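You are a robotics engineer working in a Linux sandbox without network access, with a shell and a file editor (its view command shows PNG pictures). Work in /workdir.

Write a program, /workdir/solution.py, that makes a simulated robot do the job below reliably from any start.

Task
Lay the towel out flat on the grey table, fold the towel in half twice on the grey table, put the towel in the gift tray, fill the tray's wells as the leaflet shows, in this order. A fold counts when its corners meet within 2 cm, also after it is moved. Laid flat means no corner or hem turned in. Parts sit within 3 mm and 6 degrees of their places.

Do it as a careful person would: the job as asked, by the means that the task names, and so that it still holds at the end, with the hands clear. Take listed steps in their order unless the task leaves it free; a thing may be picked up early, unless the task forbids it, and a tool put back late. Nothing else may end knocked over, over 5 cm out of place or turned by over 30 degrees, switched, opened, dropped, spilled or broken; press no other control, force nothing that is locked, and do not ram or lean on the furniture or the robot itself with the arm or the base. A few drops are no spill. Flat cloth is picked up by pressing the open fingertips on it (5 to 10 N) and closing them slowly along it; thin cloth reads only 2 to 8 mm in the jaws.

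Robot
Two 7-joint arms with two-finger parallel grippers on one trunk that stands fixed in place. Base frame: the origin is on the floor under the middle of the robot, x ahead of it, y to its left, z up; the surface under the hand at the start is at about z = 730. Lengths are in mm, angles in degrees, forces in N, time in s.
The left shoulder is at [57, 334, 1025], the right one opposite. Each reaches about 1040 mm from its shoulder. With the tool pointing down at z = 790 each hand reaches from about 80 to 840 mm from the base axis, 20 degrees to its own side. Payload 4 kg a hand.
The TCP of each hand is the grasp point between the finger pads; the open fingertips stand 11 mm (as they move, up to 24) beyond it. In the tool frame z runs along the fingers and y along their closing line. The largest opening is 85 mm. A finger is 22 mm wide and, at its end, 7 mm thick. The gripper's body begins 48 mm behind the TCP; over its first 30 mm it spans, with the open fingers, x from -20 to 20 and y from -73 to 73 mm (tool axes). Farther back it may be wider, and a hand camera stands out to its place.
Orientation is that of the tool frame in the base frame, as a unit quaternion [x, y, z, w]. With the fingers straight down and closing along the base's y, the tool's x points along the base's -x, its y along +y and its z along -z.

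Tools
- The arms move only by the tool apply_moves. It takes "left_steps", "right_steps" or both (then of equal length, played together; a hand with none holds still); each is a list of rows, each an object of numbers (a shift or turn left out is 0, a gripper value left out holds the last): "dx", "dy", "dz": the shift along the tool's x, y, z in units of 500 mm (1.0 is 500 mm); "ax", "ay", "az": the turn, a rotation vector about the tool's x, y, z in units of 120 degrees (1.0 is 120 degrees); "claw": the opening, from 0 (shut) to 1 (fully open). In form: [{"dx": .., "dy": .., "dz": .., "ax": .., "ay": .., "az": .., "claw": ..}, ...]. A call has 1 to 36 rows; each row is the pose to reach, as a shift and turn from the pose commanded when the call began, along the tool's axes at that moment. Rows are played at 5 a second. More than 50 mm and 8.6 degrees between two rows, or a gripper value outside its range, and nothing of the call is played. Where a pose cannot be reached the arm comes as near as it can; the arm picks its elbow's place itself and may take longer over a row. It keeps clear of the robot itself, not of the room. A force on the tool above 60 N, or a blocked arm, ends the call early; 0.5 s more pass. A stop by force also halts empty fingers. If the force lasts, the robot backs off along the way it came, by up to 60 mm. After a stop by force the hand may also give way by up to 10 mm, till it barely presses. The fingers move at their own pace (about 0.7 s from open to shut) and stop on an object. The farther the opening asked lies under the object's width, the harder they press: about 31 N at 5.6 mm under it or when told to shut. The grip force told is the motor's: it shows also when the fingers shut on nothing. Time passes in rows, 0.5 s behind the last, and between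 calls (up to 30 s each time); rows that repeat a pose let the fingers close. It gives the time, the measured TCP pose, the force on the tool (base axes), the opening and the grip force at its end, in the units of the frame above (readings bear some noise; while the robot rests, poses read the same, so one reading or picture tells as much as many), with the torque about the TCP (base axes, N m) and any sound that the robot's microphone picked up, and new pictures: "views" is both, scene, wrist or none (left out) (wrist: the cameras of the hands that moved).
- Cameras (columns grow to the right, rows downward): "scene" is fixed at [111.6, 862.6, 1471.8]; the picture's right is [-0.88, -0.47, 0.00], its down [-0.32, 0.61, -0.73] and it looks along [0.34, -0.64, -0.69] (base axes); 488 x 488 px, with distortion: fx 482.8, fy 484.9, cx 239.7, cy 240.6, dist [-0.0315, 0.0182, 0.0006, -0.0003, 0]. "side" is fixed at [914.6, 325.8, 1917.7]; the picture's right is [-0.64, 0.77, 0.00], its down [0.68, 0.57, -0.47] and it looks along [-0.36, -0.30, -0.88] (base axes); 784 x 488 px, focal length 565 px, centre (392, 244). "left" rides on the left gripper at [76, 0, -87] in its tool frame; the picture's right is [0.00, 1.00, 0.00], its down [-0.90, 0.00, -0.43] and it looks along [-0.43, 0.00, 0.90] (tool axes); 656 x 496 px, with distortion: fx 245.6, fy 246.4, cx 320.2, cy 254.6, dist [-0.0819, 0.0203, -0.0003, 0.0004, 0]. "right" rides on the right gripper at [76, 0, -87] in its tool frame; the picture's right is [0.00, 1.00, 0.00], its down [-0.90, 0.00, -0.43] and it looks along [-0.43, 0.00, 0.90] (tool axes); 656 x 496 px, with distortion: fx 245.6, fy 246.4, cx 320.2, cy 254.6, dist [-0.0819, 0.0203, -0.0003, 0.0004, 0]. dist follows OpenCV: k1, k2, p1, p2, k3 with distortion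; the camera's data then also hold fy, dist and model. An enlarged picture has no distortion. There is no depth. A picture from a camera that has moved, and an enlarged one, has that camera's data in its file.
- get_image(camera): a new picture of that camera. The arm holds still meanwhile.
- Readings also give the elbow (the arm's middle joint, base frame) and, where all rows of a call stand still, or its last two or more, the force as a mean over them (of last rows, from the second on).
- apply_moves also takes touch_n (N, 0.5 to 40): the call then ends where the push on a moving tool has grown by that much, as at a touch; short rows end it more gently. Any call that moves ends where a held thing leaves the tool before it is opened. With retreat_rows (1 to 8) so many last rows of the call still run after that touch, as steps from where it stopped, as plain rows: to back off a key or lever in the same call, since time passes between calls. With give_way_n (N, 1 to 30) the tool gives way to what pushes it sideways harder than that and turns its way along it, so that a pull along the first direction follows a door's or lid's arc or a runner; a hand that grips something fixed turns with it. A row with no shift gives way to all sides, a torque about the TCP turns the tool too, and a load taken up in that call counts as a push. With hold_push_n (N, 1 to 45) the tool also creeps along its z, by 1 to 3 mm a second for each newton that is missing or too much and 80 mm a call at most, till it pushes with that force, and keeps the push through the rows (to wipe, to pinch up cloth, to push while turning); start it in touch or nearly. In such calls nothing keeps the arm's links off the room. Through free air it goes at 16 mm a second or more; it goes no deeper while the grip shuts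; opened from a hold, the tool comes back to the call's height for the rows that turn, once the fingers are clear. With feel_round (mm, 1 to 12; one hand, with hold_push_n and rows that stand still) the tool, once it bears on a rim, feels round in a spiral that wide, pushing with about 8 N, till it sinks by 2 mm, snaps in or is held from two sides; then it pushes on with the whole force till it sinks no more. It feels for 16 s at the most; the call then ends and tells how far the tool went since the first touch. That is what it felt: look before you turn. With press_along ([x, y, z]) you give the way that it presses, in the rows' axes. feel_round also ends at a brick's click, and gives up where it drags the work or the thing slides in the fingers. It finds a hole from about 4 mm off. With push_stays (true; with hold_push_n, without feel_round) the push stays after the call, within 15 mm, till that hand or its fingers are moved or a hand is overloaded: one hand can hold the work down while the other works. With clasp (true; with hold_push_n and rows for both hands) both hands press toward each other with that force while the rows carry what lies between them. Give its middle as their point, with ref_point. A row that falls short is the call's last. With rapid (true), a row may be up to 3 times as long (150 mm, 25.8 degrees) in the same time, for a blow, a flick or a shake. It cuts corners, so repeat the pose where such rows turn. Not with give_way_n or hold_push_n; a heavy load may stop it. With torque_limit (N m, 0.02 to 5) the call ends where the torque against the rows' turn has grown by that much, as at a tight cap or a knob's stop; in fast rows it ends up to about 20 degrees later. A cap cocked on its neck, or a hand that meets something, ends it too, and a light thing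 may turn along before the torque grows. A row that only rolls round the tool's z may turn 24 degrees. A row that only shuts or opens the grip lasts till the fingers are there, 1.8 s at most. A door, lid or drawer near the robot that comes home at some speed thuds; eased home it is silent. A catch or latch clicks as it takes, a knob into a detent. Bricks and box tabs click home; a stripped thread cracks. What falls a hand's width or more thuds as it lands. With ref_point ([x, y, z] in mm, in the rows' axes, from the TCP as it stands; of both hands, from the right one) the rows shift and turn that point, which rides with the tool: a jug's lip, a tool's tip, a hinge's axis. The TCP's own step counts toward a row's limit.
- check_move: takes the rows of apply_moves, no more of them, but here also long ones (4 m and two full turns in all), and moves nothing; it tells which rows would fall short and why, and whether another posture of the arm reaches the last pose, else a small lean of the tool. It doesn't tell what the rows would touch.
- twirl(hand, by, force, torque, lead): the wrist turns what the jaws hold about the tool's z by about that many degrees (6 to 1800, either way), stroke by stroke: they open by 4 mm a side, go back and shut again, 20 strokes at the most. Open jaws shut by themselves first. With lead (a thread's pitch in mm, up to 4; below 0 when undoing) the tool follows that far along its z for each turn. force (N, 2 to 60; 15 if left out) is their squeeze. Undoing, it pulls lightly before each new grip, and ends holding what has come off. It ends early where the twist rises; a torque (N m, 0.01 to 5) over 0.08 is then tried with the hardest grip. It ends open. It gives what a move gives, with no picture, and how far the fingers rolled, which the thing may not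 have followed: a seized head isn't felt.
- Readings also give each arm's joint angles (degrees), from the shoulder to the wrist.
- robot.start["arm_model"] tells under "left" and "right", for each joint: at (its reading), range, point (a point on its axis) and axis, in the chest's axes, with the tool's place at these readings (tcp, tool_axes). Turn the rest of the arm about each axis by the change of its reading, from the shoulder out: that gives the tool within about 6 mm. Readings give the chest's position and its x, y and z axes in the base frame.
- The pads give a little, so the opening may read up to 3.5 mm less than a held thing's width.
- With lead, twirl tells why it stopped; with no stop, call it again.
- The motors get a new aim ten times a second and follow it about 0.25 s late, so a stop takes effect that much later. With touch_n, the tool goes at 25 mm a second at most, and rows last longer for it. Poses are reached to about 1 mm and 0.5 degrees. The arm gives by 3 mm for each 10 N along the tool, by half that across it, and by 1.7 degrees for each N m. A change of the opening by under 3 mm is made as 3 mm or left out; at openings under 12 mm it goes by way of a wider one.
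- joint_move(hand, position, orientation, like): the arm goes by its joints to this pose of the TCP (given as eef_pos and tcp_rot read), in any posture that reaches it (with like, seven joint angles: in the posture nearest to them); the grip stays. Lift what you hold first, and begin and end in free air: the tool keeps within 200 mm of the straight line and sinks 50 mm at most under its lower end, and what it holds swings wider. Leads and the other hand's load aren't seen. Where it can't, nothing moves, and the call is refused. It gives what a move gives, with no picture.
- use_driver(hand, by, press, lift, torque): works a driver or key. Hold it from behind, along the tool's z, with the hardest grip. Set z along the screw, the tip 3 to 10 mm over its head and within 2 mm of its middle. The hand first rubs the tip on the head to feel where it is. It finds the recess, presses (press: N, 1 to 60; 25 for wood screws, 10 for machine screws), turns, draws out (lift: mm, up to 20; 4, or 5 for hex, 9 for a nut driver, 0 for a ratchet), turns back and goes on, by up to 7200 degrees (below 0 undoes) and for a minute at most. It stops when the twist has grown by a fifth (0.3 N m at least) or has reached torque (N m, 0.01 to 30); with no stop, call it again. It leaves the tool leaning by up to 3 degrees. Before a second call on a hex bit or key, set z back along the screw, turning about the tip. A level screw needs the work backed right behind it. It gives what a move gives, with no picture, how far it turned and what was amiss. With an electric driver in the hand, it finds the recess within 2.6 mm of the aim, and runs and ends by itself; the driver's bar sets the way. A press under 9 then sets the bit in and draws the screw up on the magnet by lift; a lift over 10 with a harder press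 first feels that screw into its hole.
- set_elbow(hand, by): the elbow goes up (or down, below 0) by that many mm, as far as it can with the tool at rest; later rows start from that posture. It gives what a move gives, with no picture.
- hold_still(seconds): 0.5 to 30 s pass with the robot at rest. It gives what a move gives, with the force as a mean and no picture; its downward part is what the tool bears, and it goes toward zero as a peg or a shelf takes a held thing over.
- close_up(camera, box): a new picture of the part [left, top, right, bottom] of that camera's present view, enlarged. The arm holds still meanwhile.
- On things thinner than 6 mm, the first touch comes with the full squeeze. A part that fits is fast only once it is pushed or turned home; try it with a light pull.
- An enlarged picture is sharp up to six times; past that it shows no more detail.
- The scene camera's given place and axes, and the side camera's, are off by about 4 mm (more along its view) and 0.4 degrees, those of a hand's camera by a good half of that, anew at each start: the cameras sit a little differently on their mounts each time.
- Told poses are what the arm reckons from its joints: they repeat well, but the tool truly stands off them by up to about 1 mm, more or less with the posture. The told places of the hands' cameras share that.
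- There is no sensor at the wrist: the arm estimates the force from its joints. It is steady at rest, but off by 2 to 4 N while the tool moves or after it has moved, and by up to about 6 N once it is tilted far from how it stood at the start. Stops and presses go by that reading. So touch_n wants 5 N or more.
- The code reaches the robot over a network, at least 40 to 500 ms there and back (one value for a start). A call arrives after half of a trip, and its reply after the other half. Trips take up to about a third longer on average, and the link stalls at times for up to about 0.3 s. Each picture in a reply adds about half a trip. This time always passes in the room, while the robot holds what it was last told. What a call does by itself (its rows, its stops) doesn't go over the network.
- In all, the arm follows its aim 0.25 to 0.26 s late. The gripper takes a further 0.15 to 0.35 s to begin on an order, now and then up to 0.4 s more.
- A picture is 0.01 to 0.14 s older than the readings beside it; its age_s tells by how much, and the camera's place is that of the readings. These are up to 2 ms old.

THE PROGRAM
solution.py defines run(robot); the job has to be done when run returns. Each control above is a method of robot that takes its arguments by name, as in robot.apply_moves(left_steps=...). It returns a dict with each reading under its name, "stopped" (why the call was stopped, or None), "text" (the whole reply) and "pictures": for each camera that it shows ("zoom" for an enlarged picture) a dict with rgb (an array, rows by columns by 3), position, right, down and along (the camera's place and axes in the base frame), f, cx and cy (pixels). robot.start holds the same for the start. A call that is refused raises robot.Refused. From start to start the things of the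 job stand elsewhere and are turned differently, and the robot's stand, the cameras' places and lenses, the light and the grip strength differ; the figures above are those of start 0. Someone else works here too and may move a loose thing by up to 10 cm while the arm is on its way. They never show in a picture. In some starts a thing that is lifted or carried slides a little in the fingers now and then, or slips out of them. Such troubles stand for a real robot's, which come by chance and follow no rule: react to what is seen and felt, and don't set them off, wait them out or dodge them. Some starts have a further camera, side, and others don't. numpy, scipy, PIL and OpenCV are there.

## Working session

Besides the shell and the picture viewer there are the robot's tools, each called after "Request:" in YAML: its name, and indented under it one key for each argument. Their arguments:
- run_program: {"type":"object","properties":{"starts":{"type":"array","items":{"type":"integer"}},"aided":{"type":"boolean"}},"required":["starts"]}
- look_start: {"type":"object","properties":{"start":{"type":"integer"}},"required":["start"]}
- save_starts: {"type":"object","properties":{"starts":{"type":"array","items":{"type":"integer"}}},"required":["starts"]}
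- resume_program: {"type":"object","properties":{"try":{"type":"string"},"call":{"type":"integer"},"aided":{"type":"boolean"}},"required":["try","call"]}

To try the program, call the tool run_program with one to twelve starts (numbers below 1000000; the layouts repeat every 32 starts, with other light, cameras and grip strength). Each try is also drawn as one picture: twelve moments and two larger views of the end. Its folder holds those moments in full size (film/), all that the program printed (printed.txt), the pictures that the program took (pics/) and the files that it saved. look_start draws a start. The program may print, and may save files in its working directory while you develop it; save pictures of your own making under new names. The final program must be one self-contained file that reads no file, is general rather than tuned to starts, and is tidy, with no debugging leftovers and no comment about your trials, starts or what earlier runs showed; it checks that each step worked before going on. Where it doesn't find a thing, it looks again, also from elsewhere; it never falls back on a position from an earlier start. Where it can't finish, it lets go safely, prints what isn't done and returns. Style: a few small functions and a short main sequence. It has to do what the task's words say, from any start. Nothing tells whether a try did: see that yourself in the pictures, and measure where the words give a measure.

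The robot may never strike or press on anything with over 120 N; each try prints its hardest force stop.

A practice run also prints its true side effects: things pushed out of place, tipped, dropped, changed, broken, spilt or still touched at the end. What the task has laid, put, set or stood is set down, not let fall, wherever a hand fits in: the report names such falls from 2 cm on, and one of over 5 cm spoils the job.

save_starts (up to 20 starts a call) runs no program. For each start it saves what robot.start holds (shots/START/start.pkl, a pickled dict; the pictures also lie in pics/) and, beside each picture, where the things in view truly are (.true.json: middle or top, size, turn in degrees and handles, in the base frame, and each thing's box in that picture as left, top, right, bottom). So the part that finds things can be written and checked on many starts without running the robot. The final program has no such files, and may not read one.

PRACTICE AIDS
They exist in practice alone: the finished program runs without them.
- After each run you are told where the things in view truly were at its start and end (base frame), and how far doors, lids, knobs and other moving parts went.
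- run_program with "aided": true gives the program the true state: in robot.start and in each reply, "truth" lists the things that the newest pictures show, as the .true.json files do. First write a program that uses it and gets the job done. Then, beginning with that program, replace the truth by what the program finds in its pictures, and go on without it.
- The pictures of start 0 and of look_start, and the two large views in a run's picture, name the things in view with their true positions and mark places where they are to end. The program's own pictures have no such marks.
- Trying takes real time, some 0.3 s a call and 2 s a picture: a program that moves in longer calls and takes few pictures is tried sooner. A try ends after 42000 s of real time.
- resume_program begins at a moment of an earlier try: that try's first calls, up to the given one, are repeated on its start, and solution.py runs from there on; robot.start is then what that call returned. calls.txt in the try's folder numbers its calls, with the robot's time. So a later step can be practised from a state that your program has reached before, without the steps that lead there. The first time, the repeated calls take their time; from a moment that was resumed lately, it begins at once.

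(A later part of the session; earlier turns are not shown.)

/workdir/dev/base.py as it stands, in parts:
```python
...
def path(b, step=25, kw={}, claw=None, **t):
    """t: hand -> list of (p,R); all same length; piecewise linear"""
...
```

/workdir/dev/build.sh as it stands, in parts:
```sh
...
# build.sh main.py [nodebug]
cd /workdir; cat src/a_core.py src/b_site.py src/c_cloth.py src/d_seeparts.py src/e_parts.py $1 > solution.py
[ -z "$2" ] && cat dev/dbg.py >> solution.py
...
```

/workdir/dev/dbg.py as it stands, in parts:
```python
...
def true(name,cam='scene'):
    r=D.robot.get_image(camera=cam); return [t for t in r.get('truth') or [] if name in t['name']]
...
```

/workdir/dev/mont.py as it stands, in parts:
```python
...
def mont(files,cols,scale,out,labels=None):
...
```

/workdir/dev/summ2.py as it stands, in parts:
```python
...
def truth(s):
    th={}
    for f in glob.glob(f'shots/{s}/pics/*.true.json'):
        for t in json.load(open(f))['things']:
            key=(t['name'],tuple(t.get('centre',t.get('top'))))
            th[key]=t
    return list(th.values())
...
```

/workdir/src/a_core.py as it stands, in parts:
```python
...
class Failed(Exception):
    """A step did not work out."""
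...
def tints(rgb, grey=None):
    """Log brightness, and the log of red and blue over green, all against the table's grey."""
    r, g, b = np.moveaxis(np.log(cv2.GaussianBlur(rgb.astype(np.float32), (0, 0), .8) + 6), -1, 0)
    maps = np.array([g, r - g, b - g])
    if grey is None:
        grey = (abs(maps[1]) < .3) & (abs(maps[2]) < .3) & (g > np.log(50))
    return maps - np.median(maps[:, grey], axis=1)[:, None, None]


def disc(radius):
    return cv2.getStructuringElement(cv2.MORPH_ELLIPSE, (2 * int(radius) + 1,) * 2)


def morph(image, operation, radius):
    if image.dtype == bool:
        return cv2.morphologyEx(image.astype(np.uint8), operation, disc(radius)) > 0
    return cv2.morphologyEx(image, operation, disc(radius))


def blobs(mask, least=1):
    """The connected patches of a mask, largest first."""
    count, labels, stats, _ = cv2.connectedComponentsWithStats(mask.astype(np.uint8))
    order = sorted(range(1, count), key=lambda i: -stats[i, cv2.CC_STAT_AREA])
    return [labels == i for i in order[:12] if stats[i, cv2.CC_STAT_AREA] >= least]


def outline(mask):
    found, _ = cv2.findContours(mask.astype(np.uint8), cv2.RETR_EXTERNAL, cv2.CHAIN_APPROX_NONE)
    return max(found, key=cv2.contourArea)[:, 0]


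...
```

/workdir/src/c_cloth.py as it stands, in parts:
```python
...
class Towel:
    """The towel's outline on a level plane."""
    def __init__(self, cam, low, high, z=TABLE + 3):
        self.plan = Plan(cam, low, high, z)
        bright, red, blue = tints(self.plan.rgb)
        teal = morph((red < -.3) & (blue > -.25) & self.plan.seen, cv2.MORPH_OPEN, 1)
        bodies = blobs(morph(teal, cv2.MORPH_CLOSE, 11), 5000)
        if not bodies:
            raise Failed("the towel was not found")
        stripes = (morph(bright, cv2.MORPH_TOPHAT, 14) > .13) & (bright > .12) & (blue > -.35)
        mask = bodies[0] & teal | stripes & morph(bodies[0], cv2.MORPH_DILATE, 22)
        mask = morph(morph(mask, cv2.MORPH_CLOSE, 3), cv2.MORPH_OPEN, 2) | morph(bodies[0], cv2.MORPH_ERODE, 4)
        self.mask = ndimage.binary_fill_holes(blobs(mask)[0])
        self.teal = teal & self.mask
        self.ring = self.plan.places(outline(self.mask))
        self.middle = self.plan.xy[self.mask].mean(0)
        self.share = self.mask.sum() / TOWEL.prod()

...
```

```bash
cd /workdir; cat dev/t6.py dev/base.py dev/mont.py | cut -c1-220; ls runs/*/s*towel.pkl | wc -l; du -sh runs
```

```text
import sys,glob,pickle,cv2,numpy as np
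exec(''.join(open('/workdir/src/'+f).read() for f in('a_core.py','b_site.py','c_cloth.py')))
from mont import mont
ims=[];lab=[]
for f in sorted(glob.glob('/workdir/runs/%s*/s*towel.pkl'%sys.argv[1])):
    d=pickle.load(open(f,'rb'))
    try: t=Towel(d['cam'],*d['args'])
    except Failed: continue
    c=[x for x in d['truth'] or [] if x['name']=='towel']
    if not c: continue
    for q in np.array(c[0]['own_corners']):
        a=q[:2]+(q[:2]-d['cam']['position'][:2])*(q[2]-t.plan.z)/(d['cam']['position'][2]-q[2]); px=(a-t.plan.low).astype(int)
        out=-cv2.pointPolygonTest(t.ring.astype(np.float32),tuple(map(float,a)),True)
        if out>9 and q[2]>728 and (px>0).all() and (px<t.mask.shape[::-1]).all():
            im=t.plan.rgb[...,::-1].copy(); cv2.polylines(im,[outline(t.mask)],True,(0,0,255)); cv2.circle(im,tuple(map(int,px)),1,(255,0,255),-1)
            ims.append(cv2.getRectSubPix(im,(130,130),tuple(map(float,px)))); lab.append(f.split('/')[-2].replace('_start','.')[1:]+f.split('/')[-1][:3]+' %d'%out)
print(len(ims)); mont(ims[:24],8,1.6,'/workdir/dev/m.png',lab)
import numpy as np, cv2, time, pickle
from scipy.spatial.transform import Rotation as Rot, Slerp

DOWN = np.diag([-1.0, 1.0, -1.0])
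CAM_AT = np.array([76.0, 0, -87.0])
def Rz(a): return Rot.from_euler('z', a, degrees=True).as_matrix()
def Ry(a): return Rot.from_euler('y', a, degrees=True).as_matrix()
def Rx(a): return Rot.from_euler('x', a, degrees=True).as_matrix()
def down(yaw=0, pitch=0, roll=0):
    return Rz(yaw) @ Ry(pitch) @ Rx(roll) @ DOWN

class Bot:
    def __init__(s, robot):
        s.r = robot; s.last = robot.start
        s.cmd = {h: s.pose(h) for h in ('left', 'right')}
        s.claw = {h: s.last[h + '_width'] / 85 for h in ('left', 'right')}
        s.n = 0
    def pose(s, h):
        return np.array(s.last[h + '_eef_pos'], float), Rot.from_quat(s.last[h + '_tcp_rot']).as_matrix()
    def play(s, paths, **kw):
        """paths: hand -> list of (p,R,claw or None)"""
        n = len(next(iter(paths.values())))
        for i in range(0, n, 36):
            a = {}
            for h, path in paths.items():
                p0, R0 = s.cmd[h]; rows = []
                for p, R, c in path[i:i + 36]:
                    d = R0.T @ (p - p0) / 500; w = np.degrees(Rot.from_matrix(R0.T @ R).as_rotvec()) / 120
                    row = dict(zip(('dx', 'dy', 'dz', 'ax', 'ay', 'az'), map(float, [*d, *w])))
                    if c is not None: row['claw'] = float(np.clip(c / 85, 0, 1))
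                    rows.append(row)
                a[h + '_steps'] = rows
            k = dict(kw)
            if i + 36 < n: k.pop('views', None)
            s.last = {**s.last, **s.r.apply_moves(**a, **k)}
            for h, path in paths.items():
                p, R, c = path[i:i + 36][-1]
                mp, mR = s.pose(h)
                if s.last['stopped'] or 'hold_push_n' in kw or np.linalg.norm(mp - p) > 8: s.cmd[h] = (mp, mR)
                else: s.cmd[h] = (np.array(p, float), R)
            if s.last['stopped']:
                print('STOP', s.last['stopped']); break
        return s.last
    def line(s, a, b, n, claw=None):
        sl = Slerp([0, 1], Rot.from_matrix([a[1], b[1]]))
        return [(a[0] + (np.array(b[0], float) - a[0]) * t, sl(t).as_matrix(), claw) for t in np.arange(1, n + 1) / n]
    def need(s, a, b, step, turn=8):
        return max(1, int(np.ceil(max(np.linalg.norm(a[0] - b[0]) / step, np.degrees(Rot.from_matrix(a[1].T @ b[1]).magnitude()) / turn))))
    def go(s, step=45, claw=None, kw={}, **t):
        t = {h: (np.array(v[0], float), v[1] if v[1] is not None else s.cmd[h][1]) for h, v in t.items()}
        n = max(s.need(s.cmd[h], v, step) for h, v in t.items())
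        return s.play({h: s.line(s.cmd[h], v, n, claw) for h, v in t.items()}, **kw)
    def grip(s, h, w, n=1, **kw):
        return s.play({h: [(*s.cmd[h], w)] * n}, **kw)
    def save(s, name, obj):
        pickle.dump(obj, open(name + '.pkl', 'wb'))
    def shot(s, cam, name=None, box=None):
        r = s.r.close_up(camera=cam, box=[int(b) for b in box]) if box is not None else s.r.get_image(camera=cam)
        p = r['pictures']['zoom' if box is not None else cam]
        if name:
            s.save(name, dict(pic=p, truth=r.get('truth'), reading={k: v for k, v in s.last.items() if k != 'pictures'}))
            cv2.imwrite(name + '.png', p['rgb'][..., ::-1])
        return p
def project(c, P):
    P = np.asarray(P, float) - c['position']
    x, y, z = P @ c['right'], P @ c['down'], P @ c['along']
    x, y = x / z, y / z
    if 'dist' in c:
        k1, k2, p1, p2, k3 = c['dist']; r2 = x * x + y * y; g = 1 + k1 * r2 + k2 * r2 * r2 + k3 * r2 ** 3
        x, y = x * g + 2 * p1 * x * y + p2 * (r2 + 2 * x * x), y * g + p1 * (r2 + 2 * y * y) + 2 * p2 * x * y
    return np.stack([c['cx'] + c['f'] * x, c['cy'] + c.get('fy', c['f']) * y], -1)
def find(truth, name):
    T = truth['things'] if isinstance(truth, dict) else truth
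    return [t for t in T if t['name'] == name]
def tw(b):
    r=b.r.get_image(camera='scene'); t=find(r['truth'],'towel')
    if t: print('   towel',t[0]['own_corners'],t[0]['lies_open'],t[0]['top_z'])
    return t[0] if t else None
def rd(b,h,tag=''):
    L=b.last; print(tag,'t',L['clock'],h,L[h+'_eef_pos'],'F',L[h+'_contact_force'],'w',L[h+'_width'],'g',L[h+'_gripper_force'],L['stopped'],'real %.0f'%(time.time()-T0))
T0=time.time(); CAMS={}
def zoom_at(b,cam,P,size,name):
    if cam in('scene','side'):
        if cam not in CAMS: CAMS[cam]=b.r.start.get('pictures',{}).get(cam) or b.shot(cam)
        p=CAMS[cam]
    else:
        q,R=b.pose(cam)
        p=dict(position=q+R@CAM_AT,right=R@[0,1,0],down=R@[-.9,0,-.43],along=R@[-.43,0,.9],f=245.6,cx=320.2,cy=254.6,dist=[-0.0819,0.0203,0,0,0],rgb=np.zeros((496,656)))
    px=project(p,P); H,W=p['rgb'].shape[:2]
    s=size*p['f']/((np.array(P)-p['position'])@p['along'])/2; sy=min(s*H/W,H/2-1); s=min(s,W/2-1)
    x=np.clip(px[0],s,W-s-1);y=np.clip(px[1],sy,H-sy-1)
    return b.shot(cam,name,[x-s,y-sy,x+s,y+sy])
def tipz(w): return 730+25.3-(57-np.sqrt(57**2-max(w/2-5,0)**2))
def pinch(b, w=36, rows=3, f=7, **t):
    """t: hand=(xy,R)"""
    b.go(**{h:([*v[0][:2],800],v[1]) for h,v in t.items()},claw=w)
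    b.go(**{h:([*v[0][:2],tipz(w)+3],v[1]) for h,v in t.items()},step=15)
    r=b.play({h:[(*b.cmd[h],c) for c in [w,w]+list(np.linspace(w,0,rows+1)[1:])] for h in t},hold_push_n=f)
    for h in t: rd(b,h,'pinch')
def top(b,h,c,name,z=950,zoom=520):
    b.go(**{h:([c[0]+10,c[1],z],down(0,10))},claw=85)
    zoom_at(b,h,[c[0],c[1],730],zoom,name)
def corners(b):
    return np.array(tw(b)['own_corners'])
def path(b, step=25, kw={}, claw=None, **t):
    """t: hand -> list of (p,R); all same length; piecewise linear"""
    cur={h:b.cmd[h] for h in t}; out={h:[] for h in t}
    for i in range(len(next(iter(t.values())))):
        nx={h:(np.array(t[h][i][0],float),cur[h][1] if t[h][i][1] is None else t[h][i][1]) for h in t}
        n=max(b.need(cur[h],nx[h],step) for h in t)
        for h in t: out[h]+=b.line(cur[h],nx[h],n,claw)
        cur=nx
    return b.play(out,**kw)
def view(b,name,c=(470,90),h='right',size=600):
    o='left' if h=='right' else 'right'
    b.go(**{o:([400,450 if o=='left' else -350,1000],down(0)),h:([c[0]+40,c[1],980],down(0,10))},claw=85)
    zoom_at(b,h,[c[0],c[1],730],size,name)
def pinch(b, w=40, z=753, up=800, **t):
    """t: hand=(xy,R)"""
    b.go(**{h:([*v[0][:2],up],v[1]) for h,v in t.items()},claw=w)
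    a={}
    for h,v in t.items():
        R=v[1]; tip=np.array([*v[0][:2],z-24.]); p=tip-R[:,2]*24
        sinx=abs(R[2,0]); p[2]+=11*sinx
        a[h]=b.line(b.cmd[h],(p+[0,0,6],R),2)+[(p+[0,0,2],R,None),(p,R,None),(p,R,None),(p,R,0),(p,R,0),(p,R,0)]
    b.play(a)
    for h in t: rd(b,h,'pinch')
def view(b,name,c=(470,90),h='right',size=560):
    o='left' if h=='right' else 'right'
    b.go(**{o:([400,450 if o=='left' else -350,1000],down(0)),h:([c[0]+75,c[1],1030],down(0,0))},claw=85)
    zoom_at(b,h,[c[0],c[1],730],size,name)
def frame(p,q):
    u=(p-q)[:2]; u=u/np.linalg.norm(u); v=np.array([u[1],-u[0]]); return u,v,np.degrees(np.arctan2(v[1],v[0]))
import cv2,sys,numpy as np
def mont(files,cols,scale,out,labels=None):
    ims=[]
    for i,f in enumerate(files):
        im=cv2.imread(f) if isinstance(f,str) else f
        im=cv2.resize(im,None,fx=scale,fy=scale,interpolation=cv2.INTER_AREA if scale<1 else cv2.INTER_CUBIC)
        cv2.putText(im,str(labels[i]) if labels else (f.split('/')[-1] if isinstance(f,str) else str(i)),(4,16),0,0.5,(0,0,255),1,cv2.LINE_AA)
        ims.append(im)
    h=max(i.shape[0] for i in ims);w=max(i.shape[1] for i in ims)
    rows=(len(ims)+cols-1)//cols
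    M=np.zeros((rows*h,cols*w,3),np.uint8)
    for i,im in enumerate(ims):
        M[i//cols*h:i//cols*h+im.shape[0],i%cols*w:i%cols*w+im.shape[1]]=im
    cv2.imwrite(out,M)
if __name__=='__main__':
    mont(sys.argv[4:],int(sys.argv[2]),float(sys.argv[3]),sys.argv[1])
105
1.3G	runs
```

```bash
cd /workdir; cp src/c_cloth.py /tmp/c_cloth_026.py; python3 - <<'E'
s=open('src/c_cloth.py').read()
a=s.index("        bright, red, blue = tints(self.plan.rgb)\n"); b=s.index("        self.teal = teal & self.mask")
s=s[:a]+'''        maps = tints(self.plan.rgb)
        self.teal = morph((maps[1] < -.3) & (maps[2] > -.25) & self.plan.seen, cv2.MORPH_OPEN, 1)
        bodies = blobs(morph(self.teal, cv2.MORPH_CLOSE, 11), 3000)
        if not bodies:
            raise Failed("the towel was not found")
        around = morph(bodies[0], cv2.MORPH_DILATE, 30)
        table = ~morph(bodies[0], cv2.MORPH_DILATE, 12) & (abs(maps[1:]) < .2).all(0)
        _, red, blue = (image - blurred(image * table, 20) / (blurred(table, 20) + 1e-6) for image in maps)
        narrow = morph(maps[0], cv2.MORPH_TOPHAT, 12)
        stripes = (narrow > .13) & (maps[0] > .12) | (narrow - blue > .17) & (blue < -.05) & (narrow > .03)
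        mask = around & ((red < -.17) & (blue > -.25) | stripes & (blue > -.35) & (red < .15))
        mask = morph(morph(mask, cv2.MORPH_CLOSE, 3), cv2.MORPH_OPEN, 2) | morph(bodies[0], cv2.MORPH_ERODE, 4)
        self.mask = ndimage.binary_fill_holes(blobs(mask)[0])
'''+s[b:].replace("        self.teal = teal & self.mask\n","",1)
open('src/c_cloth.py','w').write(s)
s=open('src/a_core.py').read()
s=s.replace('''def disc(radius):''','''def blurred(image, sigma):
    return cv2.GaussianBlur(image.astype(np.float32), (0, 0), sigma)


def disc(radius):''').replace("cv2.GaussianBlur(rgb.astype(np.float32), (0, 0), .8)","blurred(rgb, .8)")
open('src/a_core.py','w').write(s)
E
cat > dev/t7.py <<'E'
import sys,glob,pickle,cv2,numpy as np
old={}; exec(''.join(open(f).read() for f in('/workdir/src/a_core.py','/workdir/src/b_site.py','/tmp/c_cloth_026.py')),old)
exec(''.join(open('/workdir/src/'+f).read() for f in('a_core.py','b_site.py','c_cloth.py')))
from mont import mont
L=[]
for f in sorted(glob.glob('/workdir/runs/%s*/s*towel.pkl'%sys.argv[1])):
    d=pickle.load(open(f,'rb'))
    try: t=Towel(d['cam'],*d['args']); o=old['Towel'](d['cam'],*d['args'])
    except Exception as e: continue
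    df=cv2.GaussianBlur((t.mask^o.mask).astype(np.float32),(0,0),8); _,m,_,px=cv2.minMaxLoc(df)
    im=t.plan.rgb[...,::-1].copy(); cv2.polylines(im,[outline(o.mask)],True,(255,0,0)); cv2.polylines(im,[outline(t.mask)],True,(0,0,255))
    L.append((m,cv2.getRectSubPix(im,(130,130),tuple(map(float,px))),f.split('/')[-2].replace('_start','.')[1:]+f.split('/')[-1][:3]))
L.sort(key=lambda l:-l[0]); L=L[:32]; mont([l[1] for l in L],8,1.5,'/workdir/dev/m.png',[l[2] for l in L])
E
cd dev; python3 t7.py 0
```

```text
(no output)
```

View /workdir/dev/m.png

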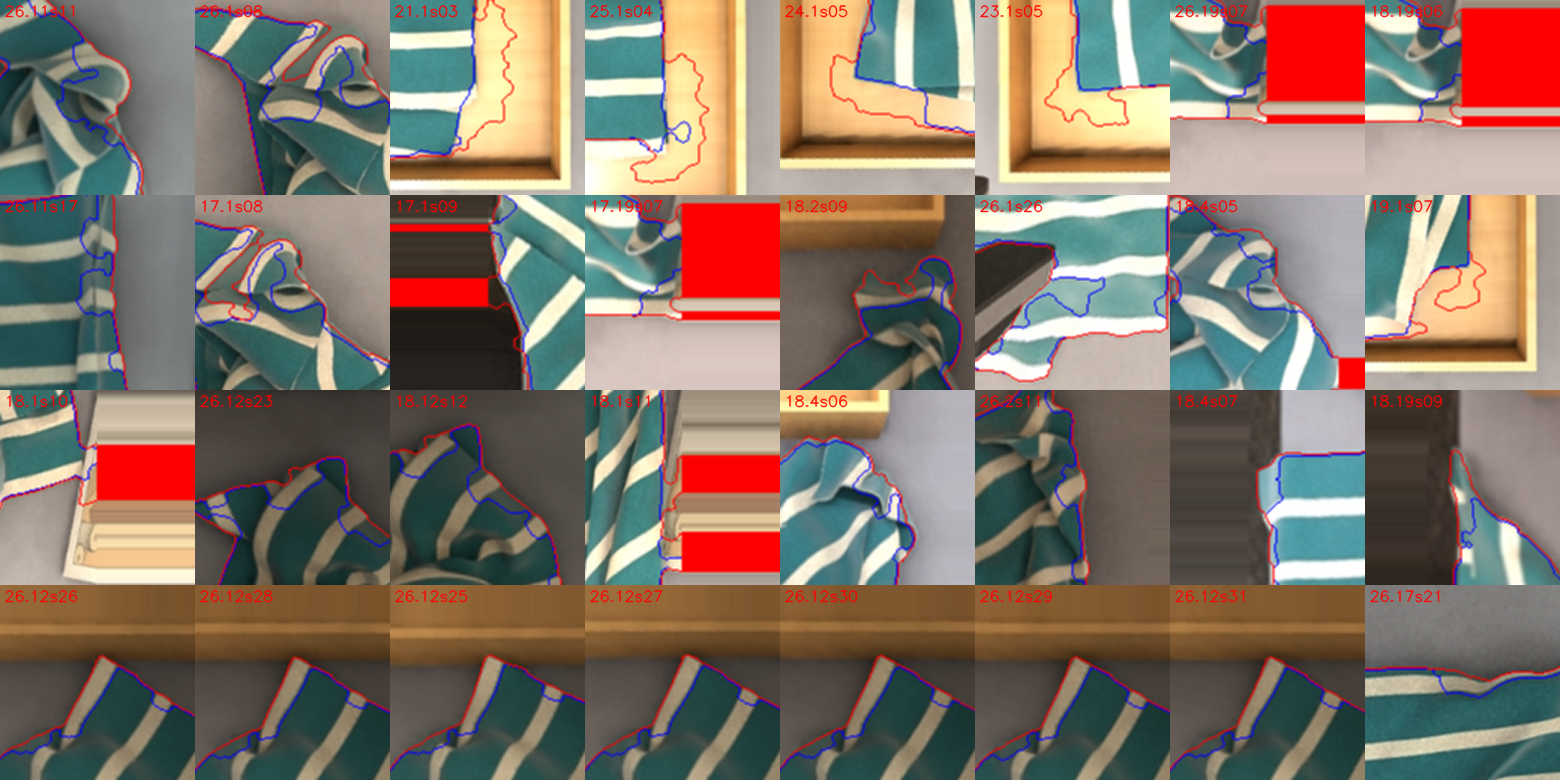

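```bash
cd /workdir; python3 - <<'E'
import json,glob,cv2,sys,numpy as np,pickle
sys.path.insert(0,'dev'); from mont import mont
ims=[];lab=[]
for i in range(32):
    best=None
    for f in glob.glob(f'shots/{i}/pics/*.true.json'):
        t=json.load(open(f)); t=t if isinstance(t,list) else t['things']
        for x in t:
            if 'leaf' in x['name']:
                b=x['box']; a=(b[2]-b[0])*(b[3]-b[1])
                if best is None or a>best[0]: best=(a,f,b)
    if best:
        im=cv2.imread(best[1].replace('.true.json','.png')); b=[max(0,int(v)) for v in best[2]]; c=im[b[1]:b[3],b[0]:b[2]]
        s=190/max(c.shape[:2]); ims.append(cv2.resize(c,None,fx=s,fy=s,interpolation=cv2.INTER_CUBIC)); lab.append(i)
mont(ims,10,1,'dev/m.png',lab)
t=json.load(open(glob.glob('shots/5/pics/*scene*.true.json')[0])); t=t if isinstance(t,list) else t['things']
for x in t: print(str(x)[:260])
E
```

```text
{'name': 'towel', 'centre': [459.0, 95.0, 753.0], 'corners': [[516.0, 0.0, 751.0], [524.0, 160.0, 731.0], [371.0, 184.0, 734.0], [418.0, -11.0, 732.0]], 'top_z': 813.0, 'own_corners': [[422.0, 207.0, 736.0], [425.0, 84.0, 731.0], [418.0, -11.0, 732.0], [524.0,
{'name': 'grey table', 'top': [615.0, 55.0, 730.0], 'size': [1010.0, 640.0], 'yaw': -90.0}
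{'name': 'gift tray', 'top': [475.0, -249.0, 735.0], 'size': [222.0, 270.0], 'yaw': -90.0}
{'name': 'cedar block', 'centre': [469.0, 332.0, 752.0], 'size': [28.0, 28.0, 44.0], 'yaw': 77.0, 'tilt': 0, 'foot_top_z': [730.0, 774.0], 'box': [304, 337, 321, 356]}
{'name': 'cedar block', 'centre': [436.0, 454.0, 752.0], 'size': [28.0, 28.0, 44.0], 'yaw': 10.0, 'tilt': 0, 'foot_top_z': [730.0, 774.0], 'box': [340, 376, 361, 399]}
{'name': 'soap bar', 'centre': [614.0, 397.0, 752.0], 'size': [26.0, 54.0, 45.0], 'yaw': -32.0, 'tilt': 0, 'foot_top_z': [730.0, 775.0], 'box': [262, 381, 277, 412]}
{'name': 'teal mending spool', 'centre': [359.0, 399.0, 753.0], 'size': [30.0, 30.0, 46.0], 'yaw': 163.0, 'tilt': 0, 'foot_top_z': [730.0, 776.0], 'box': [359, 344, 376, 363]}
{'name': 'yellow mending spool', 'centre': [526.0, 377.0, 753.0], 'size': [30.0, 30.0, 46.0], 'yaw': -126.0, 'tilt': 0, 'foot_top_z': [730.0, 776.0], 'box': [293, 363, 308, 382]}
{'name': 'cream mending spool', 'centre': [524.0, 494.0, 753.0], 'size': [30.0, 30.0, 46.0], 'yaw': -127.0, 'tilt': 0, 'foot_top_z': [730.0, 776.0], 'box': [318, 411, 335, 430]}
{'name': 'gift tray', 'centre': [475.0, -275.0, 745.0], 'size': [286.0, 282.0, 30.0], 'yaw': -90.0, 'tilt': 0, 'foot_top_z': [730.0, 760.0], 'box': [157, 131, 277, 228]}
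{'name': 'gift tray leaflet', 'centre': [794.0, -121.0, 863.0], 'size': [420.0, 193.0, 265.0], 'yaw': -87.0, 'tilt': 0, 'foot_top_z': [730.0, 995.0], 'box': [62, 139, 191, 330]}
```

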